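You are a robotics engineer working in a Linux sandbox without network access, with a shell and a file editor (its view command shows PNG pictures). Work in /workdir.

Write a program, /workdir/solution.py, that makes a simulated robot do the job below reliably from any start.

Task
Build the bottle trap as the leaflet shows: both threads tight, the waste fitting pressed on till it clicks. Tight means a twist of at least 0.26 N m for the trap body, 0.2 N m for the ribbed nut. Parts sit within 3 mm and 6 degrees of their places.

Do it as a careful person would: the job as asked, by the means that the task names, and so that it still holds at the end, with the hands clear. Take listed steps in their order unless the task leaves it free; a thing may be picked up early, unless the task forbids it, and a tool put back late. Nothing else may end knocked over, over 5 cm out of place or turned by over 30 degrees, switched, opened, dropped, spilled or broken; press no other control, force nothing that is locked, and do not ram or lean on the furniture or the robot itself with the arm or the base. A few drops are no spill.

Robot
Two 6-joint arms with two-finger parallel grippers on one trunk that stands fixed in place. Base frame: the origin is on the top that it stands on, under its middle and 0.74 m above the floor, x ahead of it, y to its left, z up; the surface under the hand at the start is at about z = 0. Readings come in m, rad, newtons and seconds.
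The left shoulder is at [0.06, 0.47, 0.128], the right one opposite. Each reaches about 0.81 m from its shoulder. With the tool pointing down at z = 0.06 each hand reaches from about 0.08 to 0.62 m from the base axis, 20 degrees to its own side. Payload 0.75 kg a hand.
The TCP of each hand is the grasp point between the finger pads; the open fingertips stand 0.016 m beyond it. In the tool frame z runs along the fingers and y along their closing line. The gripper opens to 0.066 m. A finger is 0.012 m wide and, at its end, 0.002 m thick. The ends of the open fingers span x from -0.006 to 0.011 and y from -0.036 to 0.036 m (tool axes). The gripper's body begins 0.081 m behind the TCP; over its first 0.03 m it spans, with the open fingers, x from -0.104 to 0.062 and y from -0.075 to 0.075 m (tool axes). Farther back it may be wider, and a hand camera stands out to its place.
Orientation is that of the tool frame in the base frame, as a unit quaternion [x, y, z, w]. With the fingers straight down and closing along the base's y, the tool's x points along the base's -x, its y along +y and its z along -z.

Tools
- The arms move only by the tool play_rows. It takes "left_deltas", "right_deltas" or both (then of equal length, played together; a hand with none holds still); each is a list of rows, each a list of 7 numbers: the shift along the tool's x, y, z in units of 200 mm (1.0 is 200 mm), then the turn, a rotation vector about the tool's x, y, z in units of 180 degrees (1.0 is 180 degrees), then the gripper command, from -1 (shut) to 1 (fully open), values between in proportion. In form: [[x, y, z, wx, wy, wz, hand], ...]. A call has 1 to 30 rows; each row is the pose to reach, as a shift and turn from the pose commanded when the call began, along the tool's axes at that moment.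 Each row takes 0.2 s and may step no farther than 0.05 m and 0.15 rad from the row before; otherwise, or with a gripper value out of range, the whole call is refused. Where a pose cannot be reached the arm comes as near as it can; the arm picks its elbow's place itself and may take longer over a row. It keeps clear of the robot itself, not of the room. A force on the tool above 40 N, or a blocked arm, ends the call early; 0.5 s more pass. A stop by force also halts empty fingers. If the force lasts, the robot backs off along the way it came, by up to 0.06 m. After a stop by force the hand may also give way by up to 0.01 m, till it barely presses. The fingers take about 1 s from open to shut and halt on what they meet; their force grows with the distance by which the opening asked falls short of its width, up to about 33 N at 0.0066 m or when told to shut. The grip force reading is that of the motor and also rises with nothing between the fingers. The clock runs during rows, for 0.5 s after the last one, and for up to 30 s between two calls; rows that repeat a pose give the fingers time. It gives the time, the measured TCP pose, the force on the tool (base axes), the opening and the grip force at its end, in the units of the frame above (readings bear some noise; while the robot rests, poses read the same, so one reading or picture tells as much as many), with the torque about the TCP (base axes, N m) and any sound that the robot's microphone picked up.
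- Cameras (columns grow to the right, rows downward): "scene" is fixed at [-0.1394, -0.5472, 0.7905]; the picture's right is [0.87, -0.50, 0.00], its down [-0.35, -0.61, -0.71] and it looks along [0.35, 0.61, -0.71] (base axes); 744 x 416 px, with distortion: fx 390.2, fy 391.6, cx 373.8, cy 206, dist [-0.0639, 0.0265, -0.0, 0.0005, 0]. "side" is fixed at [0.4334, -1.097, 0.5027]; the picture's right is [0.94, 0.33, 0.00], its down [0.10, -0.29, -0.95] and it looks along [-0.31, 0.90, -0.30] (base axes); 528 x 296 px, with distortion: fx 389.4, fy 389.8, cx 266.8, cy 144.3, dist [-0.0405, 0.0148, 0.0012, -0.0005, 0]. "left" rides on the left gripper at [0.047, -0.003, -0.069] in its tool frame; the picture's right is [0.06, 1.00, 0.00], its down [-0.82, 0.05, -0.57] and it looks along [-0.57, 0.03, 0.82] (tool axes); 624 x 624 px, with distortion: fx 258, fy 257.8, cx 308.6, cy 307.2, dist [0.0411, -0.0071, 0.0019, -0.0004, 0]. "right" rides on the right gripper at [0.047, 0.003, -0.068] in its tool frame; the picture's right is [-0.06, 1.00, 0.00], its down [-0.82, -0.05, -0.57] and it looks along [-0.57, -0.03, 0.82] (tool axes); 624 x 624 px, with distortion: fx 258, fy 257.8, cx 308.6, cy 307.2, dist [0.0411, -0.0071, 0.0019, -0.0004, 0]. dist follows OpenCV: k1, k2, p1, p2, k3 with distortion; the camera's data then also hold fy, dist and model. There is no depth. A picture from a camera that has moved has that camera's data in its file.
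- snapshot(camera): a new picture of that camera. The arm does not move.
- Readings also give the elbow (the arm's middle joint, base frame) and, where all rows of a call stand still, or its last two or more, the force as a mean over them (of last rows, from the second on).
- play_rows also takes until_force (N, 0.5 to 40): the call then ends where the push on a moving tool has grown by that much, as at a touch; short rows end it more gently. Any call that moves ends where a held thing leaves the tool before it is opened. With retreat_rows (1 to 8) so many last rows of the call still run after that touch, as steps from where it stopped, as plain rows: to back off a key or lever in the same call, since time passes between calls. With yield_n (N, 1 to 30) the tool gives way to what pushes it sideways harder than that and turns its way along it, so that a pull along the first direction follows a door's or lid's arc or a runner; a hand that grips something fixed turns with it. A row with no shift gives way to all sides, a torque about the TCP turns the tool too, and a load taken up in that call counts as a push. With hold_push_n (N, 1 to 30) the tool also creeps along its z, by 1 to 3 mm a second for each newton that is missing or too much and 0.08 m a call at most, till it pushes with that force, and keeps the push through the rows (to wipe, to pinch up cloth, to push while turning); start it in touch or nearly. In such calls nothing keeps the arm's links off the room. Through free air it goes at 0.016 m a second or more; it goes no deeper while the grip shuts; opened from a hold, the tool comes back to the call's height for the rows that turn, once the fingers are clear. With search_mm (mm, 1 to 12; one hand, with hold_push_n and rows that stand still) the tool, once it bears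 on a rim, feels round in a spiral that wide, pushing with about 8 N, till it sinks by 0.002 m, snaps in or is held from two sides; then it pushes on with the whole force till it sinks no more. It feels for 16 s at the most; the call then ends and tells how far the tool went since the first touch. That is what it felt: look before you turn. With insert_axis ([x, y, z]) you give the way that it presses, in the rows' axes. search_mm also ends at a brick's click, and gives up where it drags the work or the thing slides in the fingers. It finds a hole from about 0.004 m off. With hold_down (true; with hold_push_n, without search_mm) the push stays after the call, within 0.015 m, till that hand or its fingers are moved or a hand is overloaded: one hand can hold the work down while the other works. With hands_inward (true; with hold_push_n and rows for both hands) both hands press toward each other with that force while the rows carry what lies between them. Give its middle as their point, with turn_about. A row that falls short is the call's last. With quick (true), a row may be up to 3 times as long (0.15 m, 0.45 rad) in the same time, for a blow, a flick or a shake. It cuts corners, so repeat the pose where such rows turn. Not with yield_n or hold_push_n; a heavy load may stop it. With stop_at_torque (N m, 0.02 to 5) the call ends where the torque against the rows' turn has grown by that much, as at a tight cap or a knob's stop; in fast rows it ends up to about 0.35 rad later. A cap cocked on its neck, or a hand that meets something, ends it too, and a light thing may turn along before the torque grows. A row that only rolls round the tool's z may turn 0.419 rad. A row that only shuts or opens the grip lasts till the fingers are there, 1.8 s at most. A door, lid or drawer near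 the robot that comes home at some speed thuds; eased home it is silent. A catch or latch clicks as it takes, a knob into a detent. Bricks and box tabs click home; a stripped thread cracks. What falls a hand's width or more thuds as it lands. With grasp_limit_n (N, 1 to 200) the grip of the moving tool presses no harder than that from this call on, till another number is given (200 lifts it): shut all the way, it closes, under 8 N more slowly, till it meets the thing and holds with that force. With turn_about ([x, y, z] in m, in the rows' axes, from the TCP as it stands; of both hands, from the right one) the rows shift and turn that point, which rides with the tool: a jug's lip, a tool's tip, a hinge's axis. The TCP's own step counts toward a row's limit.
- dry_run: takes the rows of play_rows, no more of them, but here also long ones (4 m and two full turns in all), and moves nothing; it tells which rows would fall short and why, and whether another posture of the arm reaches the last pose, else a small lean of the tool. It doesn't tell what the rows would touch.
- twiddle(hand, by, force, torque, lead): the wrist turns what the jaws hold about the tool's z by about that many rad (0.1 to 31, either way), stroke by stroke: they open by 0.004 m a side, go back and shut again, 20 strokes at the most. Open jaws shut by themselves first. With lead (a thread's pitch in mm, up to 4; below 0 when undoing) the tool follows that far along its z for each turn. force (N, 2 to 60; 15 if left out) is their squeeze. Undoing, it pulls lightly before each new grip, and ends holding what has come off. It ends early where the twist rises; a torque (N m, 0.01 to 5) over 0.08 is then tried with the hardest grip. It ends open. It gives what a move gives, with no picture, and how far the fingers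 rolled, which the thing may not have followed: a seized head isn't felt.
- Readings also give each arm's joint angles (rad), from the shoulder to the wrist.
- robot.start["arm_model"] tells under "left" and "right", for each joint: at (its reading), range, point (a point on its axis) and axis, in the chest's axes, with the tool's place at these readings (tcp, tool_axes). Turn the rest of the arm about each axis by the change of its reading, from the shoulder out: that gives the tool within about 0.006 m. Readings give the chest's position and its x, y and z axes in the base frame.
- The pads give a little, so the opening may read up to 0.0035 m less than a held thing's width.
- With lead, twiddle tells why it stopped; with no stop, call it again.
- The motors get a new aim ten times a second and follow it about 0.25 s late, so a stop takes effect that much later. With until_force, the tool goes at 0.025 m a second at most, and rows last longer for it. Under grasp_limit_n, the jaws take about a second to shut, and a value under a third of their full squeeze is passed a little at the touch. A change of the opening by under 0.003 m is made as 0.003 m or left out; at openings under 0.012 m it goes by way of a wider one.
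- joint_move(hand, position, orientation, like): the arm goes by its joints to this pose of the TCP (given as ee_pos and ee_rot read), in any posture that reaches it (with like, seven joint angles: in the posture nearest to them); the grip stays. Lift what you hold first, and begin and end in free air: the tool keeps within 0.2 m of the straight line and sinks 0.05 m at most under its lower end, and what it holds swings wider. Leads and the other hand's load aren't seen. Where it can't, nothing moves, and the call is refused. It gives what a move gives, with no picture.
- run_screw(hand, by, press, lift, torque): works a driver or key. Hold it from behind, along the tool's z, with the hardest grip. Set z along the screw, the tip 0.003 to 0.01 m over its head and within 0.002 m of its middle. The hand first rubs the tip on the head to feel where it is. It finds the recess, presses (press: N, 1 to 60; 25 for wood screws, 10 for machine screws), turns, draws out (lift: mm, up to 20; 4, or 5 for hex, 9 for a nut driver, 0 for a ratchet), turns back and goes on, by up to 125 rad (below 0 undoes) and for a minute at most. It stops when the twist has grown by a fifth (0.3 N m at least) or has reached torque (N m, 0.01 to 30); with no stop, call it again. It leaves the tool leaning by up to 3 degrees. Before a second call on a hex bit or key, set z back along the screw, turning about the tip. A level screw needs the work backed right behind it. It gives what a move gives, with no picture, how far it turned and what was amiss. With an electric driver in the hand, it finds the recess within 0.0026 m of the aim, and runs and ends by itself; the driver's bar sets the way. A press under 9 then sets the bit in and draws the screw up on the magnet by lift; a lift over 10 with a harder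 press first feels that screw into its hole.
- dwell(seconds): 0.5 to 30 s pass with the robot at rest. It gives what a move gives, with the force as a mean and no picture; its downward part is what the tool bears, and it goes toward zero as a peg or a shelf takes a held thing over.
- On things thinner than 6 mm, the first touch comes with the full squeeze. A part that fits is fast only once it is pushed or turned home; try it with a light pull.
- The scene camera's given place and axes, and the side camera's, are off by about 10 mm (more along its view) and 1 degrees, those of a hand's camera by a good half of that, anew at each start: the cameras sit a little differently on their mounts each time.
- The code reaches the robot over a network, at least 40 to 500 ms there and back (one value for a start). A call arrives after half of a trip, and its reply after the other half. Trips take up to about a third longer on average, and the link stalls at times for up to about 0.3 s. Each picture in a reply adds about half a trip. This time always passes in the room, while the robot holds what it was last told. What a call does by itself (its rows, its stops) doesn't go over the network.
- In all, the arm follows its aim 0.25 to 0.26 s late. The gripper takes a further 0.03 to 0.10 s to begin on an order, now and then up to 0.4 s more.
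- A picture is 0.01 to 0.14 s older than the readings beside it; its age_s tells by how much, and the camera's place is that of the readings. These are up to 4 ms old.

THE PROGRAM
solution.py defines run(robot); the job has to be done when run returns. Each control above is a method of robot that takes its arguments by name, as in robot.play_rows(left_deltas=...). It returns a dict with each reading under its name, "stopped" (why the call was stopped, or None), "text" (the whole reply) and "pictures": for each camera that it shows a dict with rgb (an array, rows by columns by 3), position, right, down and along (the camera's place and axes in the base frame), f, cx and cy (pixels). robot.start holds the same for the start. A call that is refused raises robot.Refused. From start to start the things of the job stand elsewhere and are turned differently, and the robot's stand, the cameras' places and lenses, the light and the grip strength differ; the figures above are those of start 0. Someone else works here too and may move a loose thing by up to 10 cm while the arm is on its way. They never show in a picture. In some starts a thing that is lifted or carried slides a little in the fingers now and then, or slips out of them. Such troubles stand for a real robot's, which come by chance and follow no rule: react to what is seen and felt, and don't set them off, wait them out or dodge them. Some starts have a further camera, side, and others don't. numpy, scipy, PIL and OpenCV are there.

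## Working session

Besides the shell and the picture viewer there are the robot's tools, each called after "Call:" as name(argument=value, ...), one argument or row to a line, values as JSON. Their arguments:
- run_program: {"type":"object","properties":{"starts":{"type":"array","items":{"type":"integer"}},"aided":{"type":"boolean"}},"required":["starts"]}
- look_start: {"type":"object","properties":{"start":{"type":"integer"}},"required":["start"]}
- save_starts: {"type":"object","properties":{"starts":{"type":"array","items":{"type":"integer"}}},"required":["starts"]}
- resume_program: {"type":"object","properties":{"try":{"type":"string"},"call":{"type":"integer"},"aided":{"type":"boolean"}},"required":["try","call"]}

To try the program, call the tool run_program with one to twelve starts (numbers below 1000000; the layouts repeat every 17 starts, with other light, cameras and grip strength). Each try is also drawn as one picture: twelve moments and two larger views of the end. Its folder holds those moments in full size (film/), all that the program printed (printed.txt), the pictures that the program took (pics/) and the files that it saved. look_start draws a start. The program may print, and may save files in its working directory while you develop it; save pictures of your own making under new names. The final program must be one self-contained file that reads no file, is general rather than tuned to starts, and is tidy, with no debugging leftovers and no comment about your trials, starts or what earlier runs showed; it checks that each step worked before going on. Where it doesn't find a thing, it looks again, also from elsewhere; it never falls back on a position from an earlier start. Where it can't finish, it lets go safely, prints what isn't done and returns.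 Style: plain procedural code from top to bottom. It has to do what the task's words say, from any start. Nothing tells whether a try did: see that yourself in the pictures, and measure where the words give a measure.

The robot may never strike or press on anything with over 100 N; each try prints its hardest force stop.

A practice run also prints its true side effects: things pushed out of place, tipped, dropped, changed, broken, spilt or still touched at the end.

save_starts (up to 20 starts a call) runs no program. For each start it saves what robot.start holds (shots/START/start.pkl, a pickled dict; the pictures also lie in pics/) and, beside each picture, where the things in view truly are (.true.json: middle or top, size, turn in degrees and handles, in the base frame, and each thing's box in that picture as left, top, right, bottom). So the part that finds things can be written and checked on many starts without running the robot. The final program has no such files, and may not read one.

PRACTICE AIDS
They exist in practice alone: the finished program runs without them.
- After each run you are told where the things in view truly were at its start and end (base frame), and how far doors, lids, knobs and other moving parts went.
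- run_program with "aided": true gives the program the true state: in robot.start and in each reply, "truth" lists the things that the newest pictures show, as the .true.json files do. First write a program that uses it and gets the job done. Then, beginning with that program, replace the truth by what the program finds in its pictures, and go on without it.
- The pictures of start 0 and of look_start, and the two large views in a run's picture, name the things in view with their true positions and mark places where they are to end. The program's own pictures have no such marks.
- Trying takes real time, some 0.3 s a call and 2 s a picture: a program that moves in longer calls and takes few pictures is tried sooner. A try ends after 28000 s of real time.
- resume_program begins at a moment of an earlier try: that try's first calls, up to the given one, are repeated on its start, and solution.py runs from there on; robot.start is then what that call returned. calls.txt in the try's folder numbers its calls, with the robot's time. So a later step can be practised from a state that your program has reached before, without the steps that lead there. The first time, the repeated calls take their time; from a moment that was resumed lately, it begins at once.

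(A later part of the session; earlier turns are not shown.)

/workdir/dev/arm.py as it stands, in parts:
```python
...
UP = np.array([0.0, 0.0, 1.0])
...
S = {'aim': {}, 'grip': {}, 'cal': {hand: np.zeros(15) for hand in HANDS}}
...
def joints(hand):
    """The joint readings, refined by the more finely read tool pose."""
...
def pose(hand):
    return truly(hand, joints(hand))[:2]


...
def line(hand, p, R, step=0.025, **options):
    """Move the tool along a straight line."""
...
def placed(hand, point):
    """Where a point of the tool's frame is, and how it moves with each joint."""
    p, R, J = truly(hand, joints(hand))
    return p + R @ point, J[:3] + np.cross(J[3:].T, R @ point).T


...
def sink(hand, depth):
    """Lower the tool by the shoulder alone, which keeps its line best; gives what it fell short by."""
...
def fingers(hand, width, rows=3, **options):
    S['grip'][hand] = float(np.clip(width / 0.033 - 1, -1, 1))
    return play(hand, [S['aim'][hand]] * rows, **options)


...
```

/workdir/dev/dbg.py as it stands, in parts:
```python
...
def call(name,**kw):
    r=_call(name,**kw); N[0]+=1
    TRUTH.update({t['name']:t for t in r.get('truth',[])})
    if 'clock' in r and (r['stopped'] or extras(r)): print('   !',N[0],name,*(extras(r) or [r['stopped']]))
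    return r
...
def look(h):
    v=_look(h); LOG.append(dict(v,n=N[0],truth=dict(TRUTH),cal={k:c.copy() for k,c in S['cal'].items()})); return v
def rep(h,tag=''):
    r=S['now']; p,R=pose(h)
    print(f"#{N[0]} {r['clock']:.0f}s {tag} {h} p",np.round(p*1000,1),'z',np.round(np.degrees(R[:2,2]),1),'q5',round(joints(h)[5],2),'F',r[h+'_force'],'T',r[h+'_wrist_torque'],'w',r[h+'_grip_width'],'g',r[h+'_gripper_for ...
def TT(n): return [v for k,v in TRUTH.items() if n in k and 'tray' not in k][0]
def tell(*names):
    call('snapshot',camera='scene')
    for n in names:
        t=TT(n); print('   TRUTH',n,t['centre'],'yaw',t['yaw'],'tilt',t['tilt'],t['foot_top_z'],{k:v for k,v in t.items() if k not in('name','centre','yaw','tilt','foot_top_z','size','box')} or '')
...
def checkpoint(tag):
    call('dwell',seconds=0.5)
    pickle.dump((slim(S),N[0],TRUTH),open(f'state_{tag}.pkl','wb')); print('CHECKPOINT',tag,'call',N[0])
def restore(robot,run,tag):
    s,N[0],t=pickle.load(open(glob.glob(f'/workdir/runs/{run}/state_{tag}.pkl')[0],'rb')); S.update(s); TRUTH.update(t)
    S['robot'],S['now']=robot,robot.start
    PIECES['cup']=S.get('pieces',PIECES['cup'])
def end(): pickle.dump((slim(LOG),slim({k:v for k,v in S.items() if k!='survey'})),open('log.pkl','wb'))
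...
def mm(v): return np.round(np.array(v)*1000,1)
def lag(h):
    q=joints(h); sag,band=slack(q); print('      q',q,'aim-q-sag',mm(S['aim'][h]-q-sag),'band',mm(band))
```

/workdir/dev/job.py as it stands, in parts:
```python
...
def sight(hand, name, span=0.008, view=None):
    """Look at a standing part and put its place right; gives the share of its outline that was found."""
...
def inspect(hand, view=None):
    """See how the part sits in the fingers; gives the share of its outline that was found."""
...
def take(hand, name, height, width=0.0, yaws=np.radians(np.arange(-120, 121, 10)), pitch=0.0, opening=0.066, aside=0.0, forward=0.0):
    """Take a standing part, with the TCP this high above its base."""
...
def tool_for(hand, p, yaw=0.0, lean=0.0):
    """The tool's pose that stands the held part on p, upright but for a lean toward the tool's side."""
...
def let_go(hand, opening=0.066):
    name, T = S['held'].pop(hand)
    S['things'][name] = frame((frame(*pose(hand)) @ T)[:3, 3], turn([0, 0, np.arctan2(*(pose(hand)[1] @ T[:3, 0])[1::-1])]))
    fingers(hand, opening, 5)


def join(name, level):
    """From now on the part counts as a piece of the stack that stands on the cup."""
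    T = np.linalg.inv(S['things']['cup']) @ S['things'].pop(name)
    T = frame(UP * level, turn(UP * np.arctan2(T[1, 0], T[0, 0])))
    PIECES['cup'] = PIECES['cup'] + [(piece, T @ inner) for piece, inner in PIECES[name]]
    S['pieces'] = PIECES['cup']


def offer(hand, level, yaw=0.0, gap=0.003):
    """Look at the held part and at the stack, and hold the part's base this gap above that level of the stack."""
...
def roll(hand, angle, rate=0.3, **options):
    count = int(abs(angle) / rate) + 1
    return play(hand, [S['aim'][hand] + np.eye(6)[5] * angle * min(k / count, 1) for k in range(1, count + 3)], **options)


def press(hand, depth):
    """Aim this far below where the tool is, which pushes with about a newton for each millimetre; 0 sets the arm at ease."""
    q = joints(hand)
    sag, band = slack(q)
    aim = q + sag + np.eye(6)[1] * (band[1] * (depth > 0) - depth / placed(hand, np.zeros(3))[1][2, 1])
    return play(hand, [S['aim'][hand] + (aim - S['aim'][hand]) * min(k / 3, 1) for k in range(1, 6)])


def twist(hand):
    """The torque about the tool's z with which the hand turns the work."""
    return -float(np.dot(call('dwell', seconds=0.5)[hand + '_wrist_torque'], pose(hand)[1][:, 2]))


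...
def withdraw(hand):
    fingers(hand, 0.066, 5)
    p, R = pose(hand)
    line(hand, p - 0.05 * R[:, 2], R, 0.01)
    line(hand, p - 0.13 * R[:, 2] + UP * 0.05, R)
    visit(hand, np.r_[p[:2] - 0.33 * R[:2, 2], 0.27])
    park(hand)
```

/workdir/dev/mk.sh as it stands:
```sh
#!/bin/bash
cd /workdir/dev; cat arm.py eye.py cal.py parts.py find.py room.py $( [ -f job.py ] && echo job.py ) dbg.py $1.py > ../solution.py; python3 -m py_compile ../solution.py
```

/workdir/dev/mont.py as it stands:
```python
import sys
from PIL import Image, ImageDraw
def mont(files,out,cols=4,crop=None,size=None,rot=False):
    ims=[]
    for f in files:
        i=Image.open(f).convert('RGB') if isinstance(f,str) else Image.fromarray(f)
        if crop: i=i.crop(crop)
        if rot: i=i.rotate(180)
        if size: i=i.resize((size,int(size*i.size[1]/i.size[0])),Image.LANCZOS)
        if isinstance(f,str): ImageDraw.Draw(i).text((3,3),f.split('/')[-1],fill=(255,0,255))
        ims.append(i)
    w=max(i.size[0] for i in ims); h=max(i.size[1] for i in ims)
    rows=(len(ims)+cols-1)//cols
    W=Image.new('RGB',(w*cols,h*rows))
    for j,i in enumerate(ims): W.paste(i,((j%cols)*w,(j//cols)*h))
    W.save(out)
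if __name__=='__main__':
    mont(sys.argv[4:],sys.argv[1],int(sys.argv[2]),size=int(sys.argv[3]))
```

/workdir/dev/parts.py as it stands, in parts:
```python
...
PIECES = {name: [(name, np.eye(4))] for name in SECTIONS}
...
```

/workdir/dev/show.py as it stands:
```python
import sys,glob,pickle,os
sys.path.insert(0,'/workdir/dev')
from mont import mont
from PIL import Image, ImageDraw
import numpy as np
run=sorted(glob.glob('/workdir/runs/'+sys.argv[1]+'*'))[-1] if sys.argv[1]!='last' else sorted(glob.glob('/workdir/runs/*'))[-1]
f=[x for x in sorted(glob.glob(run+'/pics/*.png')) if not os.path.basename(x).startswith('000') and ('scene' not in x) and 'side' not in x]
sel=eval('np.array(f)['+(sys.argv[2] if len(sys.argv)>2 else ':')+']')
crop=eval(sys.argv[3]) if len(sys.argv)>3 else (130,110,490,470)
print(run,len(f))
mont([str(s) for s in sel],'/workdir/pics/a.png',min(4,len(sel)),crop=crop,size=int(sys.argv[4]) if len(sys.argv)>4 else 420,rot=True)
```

Call:
resume_program(
  try="033_start5",
  call=465,
  aided=true,
)

```text
start 5: the program ran to its end; ended at 1105 s after 123 calls; force stops 0; side effects: trap body is still touched; trap nut is still touched; picture: runs/036_start5/film.png
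truly, at the start (base frame, m): sediment cup middle [0.101, 0.011, 0.024], turned -77.0 degrees; sealing ring middle [0.04, 0.226, 0.014], turned -84.0 degrees; dip tube middle [0.213, 0.241, 0.067], turned -133.0 degrees; rubber washer middle [0.084, -0.204, 0.015], turned -75.0 degrees; waste strainer middle [0.248, -0.213, 0.021], turned -100.0 degrees; trap body middle [0.132, 0.262, 0.043], turned -84.0 degrees; ribbed nut middle [0.123, -0.297, 0.017], turned -86.0 degrees; waste fitting middle [0.158, -0.183, 0.027], turned 138.0 degrees; trap leaflet middle [0.482, 0.052, 0.133], turned -77.0 degrees; trap parts tray middle [0.11, 0.233, 0.009], turned -84.0 degrees; waste parts tray middle [0.163, -0.229, 0.007], turned -75.0 degrees
truly, at the end (base frame, m): sediment cup middle [0.154, 0.004, 0.024], turned -75.0 degrees; sealing ring middle [0.153, 0.004, 0.038], turned 154.0 degrees; dip tube middle [0.154, 0.004, 0.111], turned -152.0 degrees; rubber washer middle [0.154, 0.004, 0.124], turned -27.0 degrees; waste strainer middle [0.248, -0.213, 0.021], turned -100.0 degrees; trap body middle [0.156, -0.009, 0.079], turned -80.0 degrees; ribbed nut middle [0.154, 0.004, 0.119], turned -80.0 degrees; waste fitting middle [0.158, -0.183, 0.027], turned 138.0 degrees; waste parts tray middle [0.163, -0.229, 0.007], turned -75.0 degrees; trap parts tray middle [0.11, 0.233, 0.009], turned -84.0 degrees; trap leaflet middle [0.482, 0.052, 0.133], turned -77.0 degrees
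POINT nut_down call 540
twist 0.23 -1.576
   TRUTH nut [0.155, 0.003, 0.119] yaw -67.0 tilt 0 [0.106, 0.132] 
   TRUTH body [0.157, -0.009, 0.079] yaw -80.0 tilt 0 [0.04, 0.118] 
twist 0.35 -1.557
   TRUTH nut [0.155, 0.003, 0.119] yaw -67.0 tilt 0 [0.106, 0.132] 
   TRUTH body [0.157, -0.009, 0.079] yaw -80.0 tilt 0 [0.04, 0.118] 
twist 0.11 -1.511
   TRUTH nut [0.155, 0.003, 0.119] yaw -70.0 tilt 0 [0.106, 0.132] 
   TRUTH body [0.157, -0.009, 0.079] yaw -80.0 tilt 0 [0.04, 0.118] 
twist 0.1 -1.484
   TRUTH nut [0.155, 0.003, 0.119] yaw -71.0 tilt 0 [0.106, 0.132] 
   TRUTH body [0.157, -0.009, 0.079] yaw -80.0 tilt 0 [0.04, 0.118] 
twist 0.11 -1.45
   TRUTH nut [0.155, 0.003, 0.119] yaw -73.0 tilt 0 [0.106, 0.132] 
   TRUTH body [0.157, -0.009, 0.079] yaw -80.0 tilt 0 [0.04, 0.118] 
twist 0.1 -1.422
   TRUTH nut [0.155, 0.003, 0.119] yaw -75.0 tilt 0 [0.106, 0.132] 
   TRUTH body [0.157, -0.009, 0.079] yaw -80.0 tilt 0 [0.04, 0.118] 
twist 0.08 -1.389
   TRUTH nut [0.155, 0.003, 0.119] yaw -77.0 tilt 0 [0.106, 0.132] 
   TRUTH body [0.157, -0.009, 0.079] yaw -80.0 tilt 0 [0.04, 0.118] 
twist 0.24 -1.368
   TRUTH nut [0.155, 0.004, 0.119] yaw -78.0 tilt 0 [0.105, 0.132] 
   TRUTH body [0.157, -0.009, 0.079] yaw -80.0 tilt 0 [0.04, 0.118] 
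twist 0.3 -1.346
   TRUTH nut [0.155, 0.004, 0.119] yaw -78.0 tilt 0 [0.106, 0.132] 
   TRUTH body [0.157, -0.009, 0.079] yaw -80.0 tilt 0 [0.04, 0.118] 
twist 0.33 -1.312
   TRUTH nut [0.154, 0.004, 0.119] yaw -78.0 tilt 0 [0.106, 0.132] 
   TRUTH body [0.157, -0.009, 0.079] yaw -80.0 tilt 0 [0.04, 0.118] 
twist 0.38 -1.283
   TRUTH nut [0.154, 0.004, 0.119] yaw -78.0 tilt 0 [0.105, 0.132] 
   TRUTH body [0.157, -0.009, 0.079] yaw -80.0 tilt 0 [0.04, 0.118] 
twist 0.43 -1.258
   TRUTH nut [0.154, 0.004, 0.119] yaw -79.0 tilt 0 [0.105, 0.132] 
   TRUTH body [0.157, -0.009, 0.079] yaw -80.0 tilt 0 [0.04, 0.118] 
twist 0.44 -1.227
   TRUTH nut [0.154, 0.004, 0.119] yaw -80.0 tilt 0 [0.106, 0.132] 
   TRUTH body [0.157, -0.009, 0.079] yaw -80.0 tilt 0 [0.04, 0.118] 
twist 0.49 -1.203
   TRUTH nut [0.154, 0.004, 0.119] yaw -80.0 tilt 0 [0.106, 0.132] 
   TRUTH body [0.156, -0.009, 0.079] yaw -80.0 tilt 0 [0.04, 0.118] 
twist 0.54 -1.173
   TRUTH nut [0.154, 0.004, 0.119] yaw -80.0 tilt 0 [0.106, 0.132] 
   TRUTH body [0.156, -0.009, 0.079] yaw -80.0 tilt 0 [0.04, 0.118] 
twist 0.57 -1.147
   TRUTH nut [0.154, 0.004, 0.119] yaw -80.0 tilt 0 [0.106, 0.132] 
   TRUTH body [0.156, -0.009, 0.079] yaw -80.0 tilt 0 [0.04, 0.118]
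```

```bash
cd /workdir; cat runs/036_start5/printed.txt | cut -c1-150 | grep -v "TRUTH body" | head -58
```

```text
   TRUTH nut [0.154, 0.003, 0.125] yaw -80.0 tilt 0 [0.112, 0.138] 
   TRUTH cup [0.154, 0.003, 0.024] yaw -75.0 tilt 0 [0.0, 0.048] 
   sight cup [152.7   2.2  -0.4] moved [ 0.4 -1.  -0.3] 0.72
   sight cup [151.4   4.3  -0.3] moved [-1.3  2.1  0.1] 0.61
#481 917s  left p [152.    2.9  83.6] z [ 11.  -56.2] q5 -0.06 F [-0.4, 0.1, 0.7] T [-0.02, -0.01, -0.05] w 0.0522 g 32.2
#481 917s  left p [152.    2.9  83.6] z [ 11.  -56.2] q5 -0.06 F [-0.4, 0.1, 0.7] T [-0.02, -0.01, -0.05] w 0.0522 g 32.2
   TRUTH nut [0.154, 0.003, 0.125] yaw -80.0 tilt 0 [0.112, 0.138] 
   TRUTH cup [0.154, 0.003, 0.024] yaw -75.0 tilt 0 [0.0, 0.048] 
   sight cup [153.    2.2  -0.5] moved [ 1.6 -2.1 -0.3] 0.67
True
#488 930s  right p [153.3   2.1 131. ] z [0.7 1.4] q5 -2.8 F [0.1, -0.4, -2.4] T [0.4, 0.02, -0.01] w 0.066 g 0.0
CHECKPOINT nut_ready call 491
#493 938s pressed right p [153.2   2.3 131. ] z [0.6 1.3] q5 -2.8 F [-3.6, -18.3, -0.1] T [0.48, -0.02, 0.01] w 0.0465 g 33.0
#494 943s  right p [153.8   2.2 130.1] z [0.9 1.1] q5 -2.1 F [1.2, 1.6, 9.5] T [-0.43, -0.23, 0.07] w 0.0468 g 32.5
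   TRUTH nut [0.155, 0.003, 0.124] yaw -118.0 tilt 0 [0.111, 0.137] 
#496 948s  right p [153.7   1.6 129.7] z [0.8 0.9] q5 -1.41 F [-1.8, -15.1, 3.0] T [0.02, -0.2, 0.12] w 0.0468 g 33.2
   TRUTH nut [0.155, 0.003, 0.124] yaw -158.0 tilt 1 [0.111, 0.137] 
#498 952s  right p [153.2   1.8 129.4] z [0.6 0.8] q5 -0.71 F [-2.1, -7.4, 5.3] T [-0.11, -0.11, 0.07] w 0.0468 g 33.2
   TRUTH nut [0.155, 0.003, 0.124] yaw 162.0 tilt 1 [0.11, 0.137] 
#500 957s  right p [153.1   1.9 129.1] z [0.5 0.8] q5 -0.0 F [-1.1, -10.0, 4.4] T [0.06, 0.07, 0.06] w 0.0465 g 32.6
   TRUTH nut [0.155, 0.003, 0.123] yaw 121.0 tilt 0 [0.11, 0.137] 
#502 962s  right p [153.6   2.3 128.8] z [0.6 0.8] q5 0.69 F [-2.2, -12.5, 1.9] T [0.15, -0.35, 0.09] w 0.0465 g 32.7
   TRUTH nut [0.155, 0.003, 0.123] yaw 82.0 tilt 1 [0.11, 0.136] 
#504 966s  right p [153.7   2.2 128.7] z [0.6 0.9] q5 1.39 F [-0.7, -2.2, 6.8] T [-0.24, -0.29, 0.1] w 0.0465 g 32.9
   TRUTH nut [0.155, 0.002, 0.123] yaw 42.0 tilt 1 [0.109, 0.136] 
#506 971s  right p [152.9   1.9 128.2] z [0.6 0.8] q5 2.1 F [1.5, 1.6, 8.1] T [-0.49, 0.34, 0.06] w 0.0465 g 32.3
   TRUTH nut [0.155, 0.002, 0.123] yaw 1.0 tilt 1 [0.109, 0.136] 
#508 976s  right p [152.9   2.  127.9] z [0.4 0.9] q5 2.8 F [1.1, 3.9, 8.9] T [-0.65, 0.46, 0.07] w 0.0465 g 32.2
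   TRUTH nut [0.154, 0.002, 0.122] yaw -38.0 tilt 1 [0.109, 0.136] 
#512 984s back right p [153.3   2.1 129.1] z [0.6 0.9] q5 -2.79 F [1.4, 3.6, 0.7] T [-0.06, 0.03, -0.02] w 0.0594 g 0.0
#514 988s pressed right p [153.1   2.4 128.5] z [0.5 0.9] q5 -2.8 F [-3.3, -19.3, 0.9] T [0.53, -0.04, 0.02] w 0.0471 g 33.2
#515 993s  right p [153.9   2.3 127.8] z [0.6 0.8] q5 -2.11 F [1.9, 4.7, 12.0] T [-0.66, -0.03, 0.13] w 0.0471 g 32.9
   TRUTH nut [0.155, 0.002, 0.122] yaw -78.0 tilt 1 [0.108, 0.135] 
#517 998s  right p [154.1   1.8 127.2] z [0.5 0.7] q5 -1.41 F [-2.4, -8.9, 5.3] T [-0.1, -0.12, 0.11] w 0.0468 g 32.6
   TRUTH nut [0.155, 0.002, 0.122] yaw -118.0 tilt 1 [0.108, 0.135] 
#519 1002s  right p [153.6   1.4 127.1] z [0.4 0.5] q5 -0.71 F [-0.9, -5.9, 8.2] T [-0.17, 0.17, 0.12] w 0.0468 g 32.6
   TRUTH nut [0.155, 0.003, 0.121] yaw -159.0 tilt 1 [0.108, 0.135] 
#521 1007s  right p [153.    1.4 126.5] z [0.2 0.3] q5 -0.0 F [0.1, -3.4, 7.9] T [-0.43, 0.42, 0.09] w 0.0468 g 32.8
   TRUTH nut [0.154, 0.003, 0.121] yaw 161.0 tilt 1 [0.107, 0.134] 
#523 1011s  right p [152.7   1.9 126.2] z [0.2 0.2] q5 0.7 F [-0.4, -5.3, 5.5] T [-0.27, 0.31, 0.05] w 0.0468 g 32.2
   TRUTH nut [0.155, 0.003, 0.12] yaw 121.0 tilt 1 [0.107, 0.134] 
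#525 1016s  right p [152.7   2.5 125.8] z [0.2 0.4] q5 1.39 F [-3.5, -10.6, 3.2] T [0.14, 0.09, 0.04] w 0.0468 g 32.5
   TRUTH nut [0.155, 0.003, 0.12] yaw 81.0 tilt 1 [0.107, 0.133] 
#527 1020s  right p [152.4   2.7 125.4] z [0.3 0.3] q5 2.09 F [-0.4, -6.1, 1.9] T [0.28, 0.09, 0.04] w 0.0468 g 32.1
   TRUTH nut [0.155, 0.003, 0.12] yaw 41.0 tilt 1 [0.106, 0.133] 
#529 1025s  right p [152.5   3.  125.1] z [0.3 0.3] q5 2.79 F [-2.8, -15.5, -0.8] T [0.43, 0.16, 0.08] w 0.0468 g 32.4
   TRUTH nut [0.154, 0.003, 0.12] yaw 1.0 tilt 1 [0.106, 0.133] 
#533 1034s back right p [152.3   3.5 126.1] z [0.4 0.4] q5 -2.8 F [-1.3, -5.9, -3.9] T [0.39, 0.01, -0.05] w 0.06 g 0.1
#535 1038s pressed right p [153.4   3.5 125.9] z [0.2 0.3] q5 -2.8 F [-2.6, -14.0, 1.0] T [0.38, 0.0, -0.01] w 0.0477 g 32.9
#536 1043s  right p [154.7   3.4 125.2] z [0.4 0.2] q5 -2.1 F [0.4, 4.9, 12.0] T [-0.59, 0.26, 0.07] w 0.0477 g 32.4
   TRUTH nut [0.155, 0.003, 0.119] yaw -38.0 tilt 0 [0.106, 0.132] 
   ! 538 play_rows stopped in row 12 (right hand): the torque grew by the amount asked; the commanded pose is now the measured one
#538 1048s  right p [155.5   2.4 124.9] z [ 0.4 -0. ] q5 -1.58 F [0.1, -0.3, -0.1] T [-0.01, 0.17, -0.12] w 0.0474 g 31.7
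   TRUTH nut [0.155, 0.003, 0.119] yaw -66.0 tilt 0 [0.106, 0.132] 
CHECKPOINT nut_down call 540
twist 0.23 -1.576
   TRUTH nut [0.155, 0.003, 0.119] yaw -67.0 tilt 0 [0.106, 0.132] 
twist 0.35 -1.557
```

```bash
cd /workdir; cat > dev/e7.py <<'EOF'
def run(robot):
  try:
    restore(robot,'036_start5','nut_down')
    h='right'; o='left'
    for k in range(30):
        r=roll(h,0.045); t=twist(h); call('snapshot',camera='scene'); print('twist',round(t,2),round(joints(h)[5],3),S['now'][h+'_grip_width'],TT('nut')['yaw'],TT('body')['yaw'],TT('washer')['yaw'],TT('nut')['centre'])
        if r['stopped']: break
  finally: end()
EOF
dev/mk.sh e7
```

```text
(no output)
```

Call:
resume_program(
  try="036_start5",
  call=540,
  aided=true,
)

```text
start 5: the program ran to its end; ended at 1153 s after 90 calls; force stops 0; side effects: trap body is still touched; trap nut is still touched; picture: runs/037_start5/film.png
truly, at the start (base frame, m): sediment cup middle [0.101, 0.011, 0.024], turned -77.0 degrees; sealing ring middle [0.04, 0.226, 0.014], turned -84.0 degrees; dip tube middle [0.213, 0.241, 0.067], turned -133.0 degrees; rubber washer middle [0.084, -0.204, 0.015], turned -75.0 degrees; waste strainer middle [0.248, -0.213, 0.021], turned -100.0 degrees; trap body middle [0.132, 0.262, 0.043], turned -84.0 degrees; ribbed nut middle [0.123, -0.297, 0.017], turned -86.0 degrees; waste fitting middle [0.158, -0.183, 0.027], turned 138.0 degrees; trap leaflet middle [0.482, 0.052, 0.133], turned -77.0 degrees; trap parts tray middle [0.11, 0.233, 0.009], turned -84.0 degrees; waste parts tray middle [0.163, -0.229, 0.007], turned -75.0 degrees
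truly, at the end (base frame, m): sediment cup middle [0.154, 0.01, 0.025], turned -93.0 degrees; sealing ring middle [0.154, 0.012, 0.039], turned 137.0 degrees; dip tube middle [0.155, 0.015, 0.112], turned -169.0 degrees; rubber washer middle [0.155, 0.016, 0.125], turned -44.0 degrees; waste strainer middle [0.248, -0.213, 0.021], turned -100.0 degrees; trap body middle [0.153, 0.0, 0.081], turned -97.0 degrees; ribbed nut middle [0.155, 0.015, 0.12], turned -97.0 degrees; waste fitting middle [0.158, -0.183, 0.027], turned 138.0 degrees; trap parts tray middle [0.11, 0.233, 0.009], turned -84.0 degrees; waste parts tray middle [0.163, -0.229, 0.007], turned -75.0 degrees; trap leaflet middle [0.482, 0.052, 0.133], turned -77.0 degrees
twist 0.31 -1.566 0.0474 -67.0 -80.0 -27.0 [0.155, 0.003, 0.119]
twist 0.3 -1.524 0.0471 -68.0 -80.0 -27.0 [0.155, 0.004, 0.119]
twist 0.31 -1.478 0.0468 -68.0 -80.0 -27.0 [0.155, 0.004, 0.119]
twist 0.1 -1.421 0.0468 -71.0 -80.0 -27.0 [0.154, 0.004, 0.119]
twist 0.1 -1.377 0.0468 -73.0 -80.0 -27.0 [0.155, 0.004, 0.119]
twist 0.12 -1.325 0.0468 -76.0 -80.0 -27.0 [0.155, 0.004, 0.119]
twist 0.31 -1.299 0.0468 -78.0 -80.0 -27.0 [0.155, 0.004, 0.119]
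twist 0.41 -1.262 0.0465 -79.0 -80.0 -27.0 [0.154, 0.004, 0.119]
twist 0.44 -1.213 0.0465 -80.0 -80.0 -27.0 [0.154, 0.004, 0.119]
twist 0.51 -1.173 0.0465 -80.0 -80.0 -27.0 [0.153, 0.004, 0.119]
twist 0.58 -1.133 0.0465 -80.0 -80.0 -27.0 [0.153, 0.004, 0.119]
twist 0.71 -1.096 0.0465 -80.0 -80.0 -27.0 [0.153, 0.004, 0.119]
twist 0.7 -1.052 0.0465 -81.0 -81.0 -28.0 [0.153, 0.004, 0.119]
twist 0.68 -1.002 0.0465 -81.0 -81.0 -28.0 [0.153, 0.005, 0.119]
twist 0.46 -0.942 0.0462 -81.0 -81.0 -28.0 [0.153, 0.005, 0.119]
twist 0.46 -0.901 0.0459 -81.0 -81.0 -29.0 [0.153, 0.005, 0.119]
twist 0.67 -0.874 0.0456 -81.0 -81.0 -28.0 [0.154, 0.005, 0.119]
twist 0.79 -0.826 0.045 -82.0 -82.0 -29.0 [0.153, 0.006, 0.119]
twist 0.61 -0.777 0.0444 -82.0 -82.0 -29.0 [0.154, 0.006, 0.119]
twist 0.65 -0.735 0.0441 -83.0 -83.0 -30.0 [0.154, 0.007, 0.119]
twist 0.53 -0.677 0.0441 -85.0 -85.0 -32.0 [0.153, 0.008, 0.119]
twist 0.61 -0.638 0.0438 -86.0 -86.0 -33.0 [0.153, 0.008, 0.119]
twist 0.69 -0.602 0.0438 -86.0 -86.0 -33.0 [0.153, 0.009, 0.119]
twist 0.52 -0.539 0.0438 -89.0 -89.0 -36.0 [0.153, 0.01, 0.119]
twist 0.72 -0.513 0.0438 -90.0 -90.0 -37.0 [0.152, 0.011, 0.119]
twist 0.64 -0.463 0.0435 -92.0 -92.0 -39.0 [0.152, 0.012, 0.119]
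twist 0.42 -0.405 0.0429 -93.0 -93.0 -40.0 [0.153, 0.012, 0.119]
twist 0.44 -0.358 0.0429 -96.0 -96.0 -43.0 [0.153, 0.013, 0.119]
twist 0.49 -0.312 0.0426 -97.0 -97.0 -44.0 [0.153, 0.014, 0.119]
twist 0.2 -0.251 0.0411 -97.0 -97.0 -44.0 [0.155, 0.015, 0.12]
```

```bash
cd /workdir; cat > dev/e7.py <<'EOF'
def rise(h,d):
    p,R=pose(h); return line(h,p+UP*d,R,0.01)
def run(robot):
  try:
    restore(robot,'036_start5','nut_down')
    h='right'; o='left'
    for k in range(30):
        r=roll(h,0.035); t=r[h+'_wrist_torque'][2]; print('twist',round(t,2))
        if t>0.55: break
    press(h,0); fingers(h,0.066,4); rise(h,0.075); tell('nut','body')
    withdraw(o); PIECES['cup'][-1][1][2,3]=0.1055; sight(h,'cup'); tell('nut','body')
    checkpoint('nut')
    p,R=take(h,'fitting',0.044); rise(h,0.03); inspect(h); tell('fitting')
    point,top=offer(h,0.1732); tell('fitting','tube'); look(h)
    checkpoint('fit_over')
    print(sink(h,0.012)); print(mm(placed(h,point)[0]-top)); rep(h); tell('fitting','tube')
    line(h,*tool_for(h,top-UP*0.02),0.003); print(mm(placed(h,point)[0]-top)); rep(h); tell('fitting','tube'); look(h)
    for d in (0.005,0.01,0.015,0.02,0.025):
        press(h,d); print(d,mm(placed(h,point)[0]-top)); rep(h); tell('fitting','tube')
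    press(h,0); let_go(h); rise(h,0.05); join('fitting',0.151); sight(h,'cup'); tell('fitting','tube')
    checkpoint('fitting')
  finally: end()
EOF
dev/mk.sh e7
```

```text
(no output)
```

Call:
resume_program(
  try="036_start5",
  call=540,
  aided=true,
)

```text
start 5: the program ran to its end; ended at 1230 s after 96 calls; force stops 0; side effects: trap tube is still touched; picture: runs/038_start5/film.png
truly, at the start (base frame, m): sediment cup middle [0.101, 0.011, 0.024], turned -77.0 degrees; sealing ring middle [0.04, 0.226, 0.014], turned -84.0 degrees; dip tube middle [0.213, 0.241, 0.067], turned -133.0 degrees; rubber washer middle [0.084, -0.204, 0.015], turned -75.0 degrees; waste strainer middle [0.248, -0.213, 0.021], turned -100.0 degrees; trap body middle [0.132, 0.262, 0.043], turned -84.0 degrees; ribbed nut middle [0.123, -0.297, 0.017], turned -86.0 degrees; waste fitting middle [0.158, -0.183, 0.027], turned 138.0 degrees; trap leaflet middle [0.482, 0.052, 0.133], turned -77.0 degrees; trap parts tray middle [0.11, 0.233, 0.009], turned -84.0 degrees; waste parts tray middle [0.163, -0.229, 0.007], turned -75.0 degrees
truly, at the end (base frame, m): sediment cup middle [0.152, 0.007, 0.08], turned -77.0 degrees; sealing ring middle [0.152, 0.007, 0.094], turned 152.0 degrees; dip tube middle [0.156, 0.008, 0.166], turned -153.0 degrees; rubber washer middle [0.156, 0.009, 0.18], turned -28.0 degrees; waste strainer middle [0.248, -0.213, 0.021], turned -100.0 degrees; trap body middle [0.156, -0.006, 0.135], turned -81.0 degrees; ribbed nut middle [0.156, 0.008, 0.174], turned -81.0 degrees; waste fitting middle [0.156, -0.181, 0.028], turned 99.0 degrees; trap parts tray middle [0.11, 0.233, 0.009], turned -84.0 degrees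; waste parts tray middle [0.163, -0.229, 0.007], turned -75.0 degrees; trap leaflet middle [0.482, 0.052, 0.133], turned -77.0 degrees
 moved [ 0.1 -0.1  0.2] 0.67
   offered False [ 0.4 -0.6  9.5]
   TRUTH fitting [0.156, -0.181, 0.028] yaw 99.0 tilt 78 [-0.016, 0.073] 
   TRUTH tube [0.154, 0.004, 0.111] yaw -152.0 tilt 0 [0.048, 0.173] 
CHECKPOINT fit_over call 610
-0.00012134862887164255
[ 2.7  0.7 -2. ]
#614 1195s  right p [154.3   5.7 218.8] z [-3.4 -3.4] q5 -0.01 F [-0.8, -7.8, -8.6] T [0.39, 0.03, 0.03] w 0.0 g 25.6
   TRUTH fitting [0.156, -0.181, 0.028] yaw 99.0 tilt 78 [-0.016, 0.073] 
   TRUTH tube [0.154, 0.004, 0.111] yaw -152.0 tilt 0 [0.048, 0.173] 
[  1.2   0.7 -11. ]
#616 1198s  right p [153.3   1.2 209.7] z [-3.9  2. ] q5 -0.02 F [4.8, 24.0, 8.5] T [-0.42, -0.01, -0.02] w 0.0 g 26.2
   TRUTH fitting [0.156, -0.181, 0.028] yaw 99.0 tilt 78 [-0.016, 0.073] 
   TRUTH tube [0.154, 0.004, 0.111] yaw -152.0 tilt 0 [0.048, 0.173] 
0.005 [  2.4   0.8 -11. ]
#620 1203s  right p [154.3   1.1 209.7] z [-3.7  2.1] q5 -0.02 F [-2.9, -9.2, -1.2] T [-0.35, 0.2, 0.05] w 0.0 g 25.8
   TRUTH fitting [0.156, -0.181, 0.028] yaw 99.0 tilt 78 [-0.016, 0.073] 
   TRUTH tube [0.154, 0.004, 0.111] yaw -152.0 tilt 0 [0.048, 0.173] 
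0.01 [  2.7   1.7 -14.9]
#622 1206s  right p [154.7   2.4 205.8] z [-3.8  1.7] q5 -0.02 F [-2.1, -6.5, -0.3] T [-0.34, 0.16, 0.04] w 0.0 g 26.6
   TRUTH fitting [0.156, -0.181, 0.028] yaw 99.0 tilt 78 [-0.016, 0.073] 
   TRUTH tube [0.154, 0.004, 0.111] yaw -152.0 tilt 0 [0.048, 0.173] 
0.015 [  2.8   3.3 -26.1]
#624 1208s  right p [155.1   5.  194.7] z [-4.1  0.5] q5 -0.02 F [-5.6, -23.2, -10.0] T [0.38, -0.05, -0.01] w 0.0 g 25.7
   TRUTH fitting [0.156, -0.181, 0.028] yaw 99.0 tilt 78 [-0.016, 0.073] 
   TRUTH tube [0.154, 0.004, 0.111] yaw -152.0 tilt 0 [0.048, 0.173] 
0.02 [  3.2   4.6 -39.2]
#626 1211s  right p [155.7   7.4 181.6] z [-4.4 -0.8] q5 -0.02 F [-0.4, 1.5, 5.8] T [-0.35, 0.13, -0.01] w 0.0 g 25.6
   TRUTH fitting [0.156, -0.181, 0.028] yaw 99.0 tilt 78 [-0.016, 0.073] 
   TRUTH tube [0.154, 0.004, 0.111] yaw -152.0 tilt 0 [0.048, 0.173] 
0.025 [  3.3   4.8 -50.5]
#628 1213s  right p [156.1   8.6 170.3] z [-4.7 -2. ] q5 -0.02 F [-3.2, -15.6, 3.5] T [-0.06, -0.09, -0.01] w 0.0 g 26.0
   TRUTH fitting [0.156, -0.181, 0.028] yaw 99.0 tilt 78 [-0.016, 0.073] 
   TRUTH tube [0.156, 0.006, 0.111] yaw -151.0 tilt 1 [0.048, 0.174] 
   sight cup [148.8   7.9  -0.5] moved [-4.1  4.  -0. ] 0.27
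   TRUTH fitting [0.156, -0.181, 0.028] yaw 99.0 tilt 78 [-0.016, 0.073] 
   TRUTH tube [0.156, 0.008, 0.167] yaw -153.0 tilt 2 [0.103, 0.23] 
CHECKPOINT fitting call 636
```

```bash
cd /workdir; cat runs/038_start5/printed.txt | cut -c1-150 | head -40; python3 dev/show.py last "-5:" "(130,140,440,450)" 380
```

```text
twist 0.35
twist 0.35
twist 0.35
twist 0.33
twist 0.1
twist 0.1
twist 0.1
twist 0.12
twist 0.29
twist 0.43
twist 0.45
twist 0.44
twist 0.51
twist 0.59
   TRUTH nut [0.154, 0.004, 0.119] yaw -80.0 tilt 0 [0.106, 0.132] 
   TRUTH body [0.157, -0.009, 0.079] yaw -80.0 tilt 0 [0.04, 0.118] 
   sight cup [152.7   4.   -0.7] moved [-0.3  1.8 -0.1] 0.65
   TRUTH nut [0.154, 0.004, 0.119] yaw -80.0 tilt 0 [0.106, 0.132] 
   TRUTH body [0.157, -0.009, 0.079] yaw -80.0 tilt 0 [0.04, 0.118] 
CHECKPOINT nut call 567
   yaw 0 merit 0.02
   sight fitting [ 156.1 -182.4    3.6] moved [0.4 0.7 0.7] 0.7
   sight fitting [ 155.9 -182.7    4.2] moved [-0.2 -0.3  0.6] 0.71
   miss [0.6 2.5 5. ] False
#587 1141s shut right p [ 156.7 -179.5   53.6] z [-4.2  1. ] q5 -0.19 F [-1.8, -5.5, 0.4] T [0.16, -0.09, 0.0] w 0.0558 g 33.2
   ! 588 play_rows stopped in row 6 (right hand): the held thing left the tool; the commanded pose is now the measured one
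   held fitting [ 0.6 -7.1 52.1] tilt [0.2 4.6] moved [-1.9 -3.8  3.2] 0.18
   TRUTH fitting [0.156, -0.181, 0.028] yaw 99.0 tilt 78 [-0.016, 0.073] 
   held fitting [-2.5 -3.6 47.9] tilt [-0.1  4.2] moved [-3.1  3.5 -4.3] 0.12
   sight cup [152.8   3.9  -0.5] moved [ 0.1 -0.1  0.2] 0.67
   offered False [ 0.4 -0.6  9.5]
   TRUTH fitting [0.156, -0.181, 0.028] yaw 99.0 tilt 78 [-0.016, 0.073] 
   TRUTH tube [0.154, 0.004, 0.111] yaw -152.0 tilt 0 [0.048, 0.173] 
CHECKPOINT fit_over call 610
-0.00012134862887164255
[ 2.7  0.7 -2. ]
#614 1195s  right p [154.3   5.7 218.8] z [-3.4 -3.4] q5 -0.01 F [-0.8, -7.8, -8.6] T [0.39, 0.03, 0.03] w 0.0 g 25.6
   TRUTH fitting [0.156, -0.181, 0.028] yaw 99.0 tilt 78 [-0.016, 0.073] 
   TRUTH tube [0.154, 0.004, 0.111] yaw -152.0 tilt 0 [0.048, 0.173] 
[  1.2   0.7 -11. ]
/workdir/runs/038_start5 8
```

View /workdir/pics/a.png

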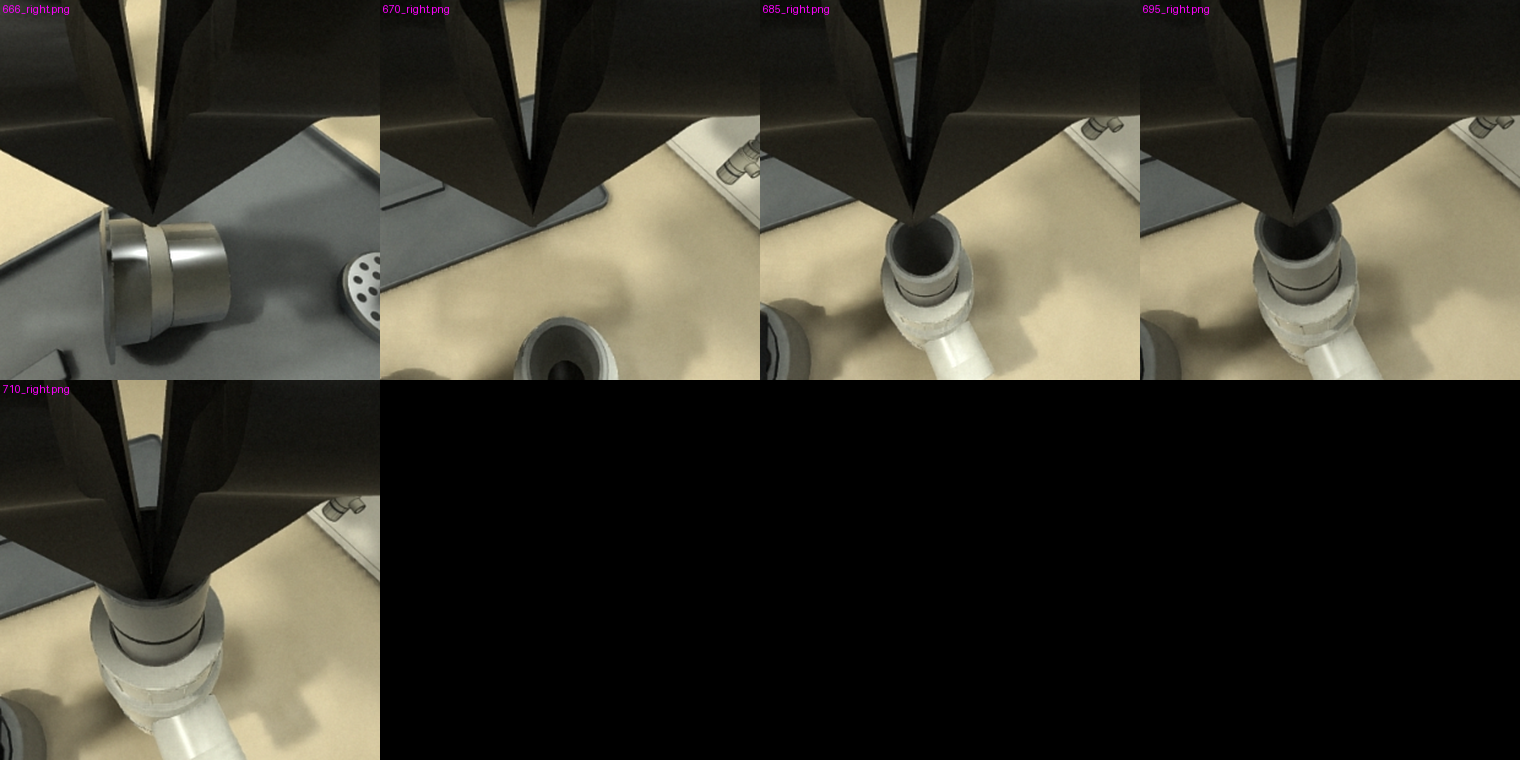

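```bash
cd /workdir; cat > dev/e7.py <<'EOF'
def rise(h,d):
    p,R=pose(h); return line(h,p+UP*d,R,0.01)
def run(robot):
  global play
  try:
    restore(robot,'038_start5','nut')
    h='right'; o='left'
    _play=play
    def play(hand,aims,**k):
        r=_play(hand,aims,**k); rep(hand,'rows %d'%len(aims)); lag(hand); return r
    p,R=take(h,'fitting',0.044); look(h); tell('fitting'); rise(h,0.03); inspect(h); tell('fitting')
  finally: end()
EOF
dev/mk.sh e7
```

```text
(no output)
```

Call:
resume_program(
  try="038_start5",
  call=567,
  aided=true,
)

```text
start 5: the program ran to its end; ended at 1150 s after 27 calls; force stops 0; side effects: trap waste is still touched; picture: runs/039_start5/film.png
truly, at the start (base frame, m): sediment cup middle [0.101, 0.011, 0.024], turned -77.0 degrees; sealing ring middle [0.04, 0.226, 0.014], turned -84.0 degrees; dip tube middle [0.213, 0.241, 0.067], turned -133.0 degrees; rubber washer middle [0.084, -0.204, 0.015], turned -75.0 degrees; waste strainer middle [0.248, -0.213, 0.021], turned -100.0 degrees; trap body middle [0.132, 0.262, 0.043], turned -84.0 degrees; ribbed nut middle [0.123, -0.297, 0.017], turned -86.0 degrees; waste fitting middle [0.158, -0.183, 0.027], turned 138.0 degrees; trap leaflet middle [0.482, 0.052, 0.133], turned -77.0 degrees; trap parts tray middle [0.11, 0.233, 0.009], turned -84.0 degrees; waste parts tray middle [0.163, -0.229, 0.007], turned -75.0 degrees
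truly, at the end (base frame, m): sediment cup middle [0.154, 0.004, 0.024], turned -75.0 degrees; sealing ring middle [0.154, 0.004, 0.038], turned 154.0 degrees; dip tube middle [0.154, 0.004, 0.111], turned -152.0 degrees; waste strainer middle [0.248, -0.213, 0.021], turned -100.0 degrees; trap body middle [0.157, -0.009, 0.079], turned -80.0 degrees; ribbed nut middle [0.154, 0.004, 0.119], turned -80.0 degrees; waste fitting middle [0.16, -0.177, 0.065], turned 139.0 degrees; waste parts tray middle [0.163, -0.229, 0.007], turned -75.0 degrees; trap parts tray middle [0.11, 0.233, 0.009], turned -84.0 degrees; trap leaflet middle [0.482, 0.052, 0.133], turned -77.0 degrees
nd [ 2.7 14.8  7.8  2.6  3.5  3.5]
#581 1127s rows 7 right p [ 157.9 -180.    53.5] z [-1.9  1.3] q5 -0.1 F [-2.5, -3.7, -3.8] T [0.33, -0.08, -0.03] w 0.066 g 0.1
      q [ 1.226 -0.001  2.191  0.046  0.92  -0.098] aim-q-sag [ 6.6 16.6  1.1 -6.6  5.7 17.5] band [ 2.7 14.8  7.8  2.6  3.5  3.5]
#582 1130s rows 7 right p [ 156.9 -180.4   52. ] z [-2.6  1.1] q5 -0.12 F [-1.9, -1.2, -4.6] T [0.08, -0.07, -0.06] w 0.066 g 0.1
      q [ 1.222  0.005  2.19   0.058  0.923 -0.117] aim-q-sag [ 4.1 11.9  0.9 -6.7  4.5 19. ] band [ 2.7 14.8  7.8  2.6  3.5  3.5]
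#583 1132s rows 7 right p [ 157.7 -181.    52.6] z [-2.9  1. ] q5 -0.14 F [-1.6, -5.0, -5.5] T [0.14, -0.05, -0.01] w 0.066 g 0.1
      q [ 1.215  0.005  2.189  0.065  0.929 -0.136] aim-q-sag [ 7.  12.8  1.8 -6.8  0.3 19.1] band [ 2.7 14.8  7.8  2.6  3.5  3.5]
#584 1134s rows 7 right p [ 157.6 -180.3   53.1] z [-3.5  1.3] q5 -0.16 F [-2.0, -2.7, -4.2] T [0.18, -0.1, -0.05] w 0.066 g 0.0
      q [ 1.209  0.005  2.187  0.078  0.93  -0.157] aim-q-sag [ 5.7 14.5  1.9 -6.3  2.9 21.3] band [ 2.7 14.8  7.8  2.6  3.5  3.5]
#585 1136s rows 7 right p [ 157.6 -181.    53.7] z [-4.2  1.3] q5 -0.18 F [0.3, -1.0, -1.3] T [-0.15, 0.04, 0.01] w 0.066 g 0.1
      q [ 1.201  0.005  2.185  0.091  0.937 -0.182] aim-q-sag [ 8.2 16.5  1.5 -9.  -0.9 24.5] band [ 2.7 14.8  7.8  2.6  3.5  3.5]
#586 1139s rows 8 right p [ 156.2 -180.2   54.1] z [-4.9  1.4] q5 -0.2 F [-2.0, -2.2, -4.5] T [0.07, -0.04, -0.01] w 0.066 g 0.1
      q [ 1.197  0.007  2.182  0.107  0.942 -0.202] aim-q-sag [ 3.1 16.6  3.1 -9.  -2.4 20.4] band [ 2.7 14.8  7.8  2.6  3.5  3.5]
   miss [0.2 2.1 5.9] False
#587 1141s rows 6 right p [ 157.1 -179.8   54.6] z [-4.9  1.5] q5 -0.2 F [-1.3, -0.3, -0.4] T [-0.18, 0.02, -0.02] w 0.0561 g 33.0
      q [ 1.195  0.007  2.18   0.106  0.942 -0.202] aim-q-sag [ 5.2 16.8  5.  -8.7 -2.9 20.1] band [ 2.7 14.9  7.8  2.6  3.5  3.5]
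#587 1141s shut right p [ 157.1 -179.8   54.6] z [-4.9  1.5] q5 -0.2 F [-1.3, -0.3, -0.4] T [-0.18, 0.02, -0.02] w 0.0561 g 33.0
   TRUTH fitting [0.159, -0.182, 0.028] yaw 138.0 tilt 0 [0.004, 0.051] 
#591 1146s rows 6 right p [ 158.2 -176.3   91.4] z [-4.6  2.8] q5 -0.2 F [-1.8, -0.1, -11.0] T [0.4, -0.06, -0.06] w 0.0561 g 32.9
      q [ 1.194 -0.064  2.121  0.103  1.049 -0.204] aim-q-sag [ 6.5 -1.2  1.3 -9.4  2.  22.1] band [ 2.7 14.5  7.8  2.6  3.5  3.5]
   held fitting [ 3.  -4.2 49.6] tilt [-0.3  5.1] moved [ 0.7 -0.3 -0.1] 0.76
   TRUTH fitting [0.16, -0.177, 0.065] yaw 139.0 tilt 2 [0.041, 0.089]
```

```bash
cd /workdir; cat runs/039_start5/printed.txt | cut -c1-150 | head -30; python3 dev/show.py last "-4:" "(110,120,460,470)" 400
```

```text
   yaw 0 merit 0.02
#568 1100s rows 3 right p [155.4   2.  209.6] z [0.7 0.9] q5 -1.15 F [-1.0, -5.4, -1.8] T [0.12, 0.04, 0.05] w 0.066 g 0.1
      q [ 1.38   0.429  1.026 -0.011  1.646 -1.154] aim-q-sag [ 0.1 33.2 -0.4  1.1  3.7 11.9] band [ 2.7 20.5  7.8  2.6  3.5  3.5]
#569 1104s rows 14 right p [ 158.8 -182.8  179.8] z [0.1 1.3] q5 -0.02 F [3.8, 13.6, 4.9] T [-0.35, 0.18, 0.03] w 0.066 g 0.2
      q [ 1.242 -0.185  1.936  0.003  1.347 -0.017] aim-q-sag [10.1 -0.4 13.7 -2.8 -1.2 31.9] band [ 2.7 13.9  7.8  2.6  3.5  3.5]
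#570 1106s rows 6 right p [ 157.6 -181.9   92.7] z [0.2 1.5] q5 -0.01 F [2.1, 2.1, 7.2] T [-0.37, 0.16, 0.04] w 0.066 g 0.0
      q [ 1.246 -0.089  2.142  0.003  1.042 -0.01 ] aim-q-sag [13.4 39.2 12.5 -7.9 -7.9 25.1] band [ 2.7 14.3  7.8  2.6  3.5  3.5]
   sight fitting [ 156.  -182.5    3.6] moved [0.4 0.6 0.7] 0.72
#573 1110s rows 3 right p [ 158.2 -181.3   79.9] z [0.5 1.1] q5 -0.0 F [2.0, 2.1, 6.5] T [-0.38, 0.22, -0.04] w 0.066 g 0.0
      q [ 1.25  -0.062  2.16  -0.005  1.001 -0.003] aim-q-sag [ 9.2 33.1 13.5 -2.1 -3.7 17.4] band [ 2.7 14.5  7.8  2.6  3.5  3.5]
   sight fitting [ 156.  -182.3    4.1] moved [-0.1  0.2  0.6] 0.73
#576 1116s rows 10 right p [ 156.9 -178.    52.7] z [0.2 1.4] q5 -0.0 F [0.3, 0.8, 5.6] T [-0.17, 0.1, 0.0] w 0.066 g 0.0
      q [ 1.253 -0.003  2.197  0.003  0.901 -0.002] aim-q-sag [ 6.4 25.9 12.2 -3.   5.7 20.1] band [ 2.7 14.8  7.8  2.6  3.5  3.5]
#577 1118s rows 7 right p [ 157.4 -180.1   52.6] z [0.  0.9] q5 -0.02 F [0.1, -0.4, -1.2] T [-0.32, 0.1, -0.04] w 0.066 g 0.1
      q [ 1.249 -0.002  2.197  0.003  0.911 -0.021] aim-q-sag [ 3.7 13.8  0.5 -3.3  6.5 18.8] band [ 2.7 14.8  7.8  2.6  3.5  3.5]
#578 1120s rows 7 right p [ 157.  -180.4   52.7] z [-0.6  0.9] q5 -0.04 F [-2.7, -5.8, -1.6] T [-0.39, 0.13, -0.02] w 0.066 g 0.1
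      q [ 1.243 -0.002  2.196  0.017  0.915 -0.044] aim-q-sag [  6.6  14.1   0.9 -10.4   3.3  22.8] band [ 2.7 14.8  7.8  2.6  3.5  3.5]
#579 1123s rows 7 right p [ 157. -180.   53.] z [-0.9  1. ] q5 -0.06 F [-0.5, 3.0, -2.6] T [-0.03, 0.02, -0.05] w 0.066 g 0.0
      q [ 1.239 -0.001  2.194  0.025  0.916 -0.061] aim-q-sag [ 3.5 14.6  1.6 -5.4  3.8 17.2] band [ 2.7 14.8  7.8  2.6  3.5  3.5]
#580 1125s rows 7 right p [ 157.7 -180.4   53.5] z [-1.3  1.1] q5 -0.08 F [-0.6, -5.0, -1.4] T [-0.2, 0.13, -0.02] w 0.066 g 0.1
      q [ 1.232 -0.002  2.192  0.033  0.92  -0.08 ] aim-q-sag [ 7.  16.2  1.7 -8.2  2.4 19.6] band [ 2.7 14.8  7.8  2.6  3.5  3.5]
#581 1127s rows 7 right p [ 157.9 -180.    53.5] z [-1.9  1.3] q5 -0.1 F [-2.5, -3.7, -3.8] T [0.33, -0.08, -0.03] w 0.066 g 0.1
      q [ 1.226 -0.001  2.191  0.046  0.92  -0.098] aim-q-sag [ 6.6 16.6  1.1 -6.6  5.7 17.5] band [ 2.7 14.8  7.8  2.6  3.5  3.5]
#582 1130s rows 7 right p [ 156.9 -180.4   52. ] z [-2.6  1.1] q5 -0.12 F [-1.9, -1.2, -4.6] T [0.08, -0.07, -0.06] w 0.066 g 0.1
      q [ 1.222  0.005  2.19   0.058  0.923 -0.117] aim-q-sag [ 4.1 11.9  0.9 -6.7  4.5 19. ] band [ 2.7 14.8  7.8  2.6  3.5  3.5]
#583 1132s rows 7 right p [ 157.7 -181.    52.6] z [-2.9  1. ] q5 -0.14 F [-1.6, -5.0, -5.5] T [0.14, -0.05, -0.01] w 0.066 g 0.1
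      q [ 1.215  0.005  2.189  0.065  0.929 -0.136] aim-q-sag [ 7.  12.8  1.8 -6.8  0.3 19.1] band [ 2.7 14.8  7.8  2.6  3.5  3.5]
#584 1134s rows 7 right p [ 157.6 -180.3   53.1] z [-3.5  1.3] q5 -0.16 F [-2.0, -2.7, -4.2] T [0.18, -0.1, -0.05] w 0.066 g 0.0
      q [ 1.209  0.005  2.187  0.078  0.93  -0.157] aim-q-sag [ 5.7 14.5  1.9 -6.3  2.9 21.3] band [ 2.7 14.8  7.8  2.6  3.5  3.5]
#585 1136s rows 7 right p [ 157.6 -181.    53.7] z [-4.2  1.3] q5 -0.18 F [0.3, -1.0, -1.3] T [-0.15, 0.04, 0.01] w 0.066 g 0.1
/workdir/runs/039_start5 4
```

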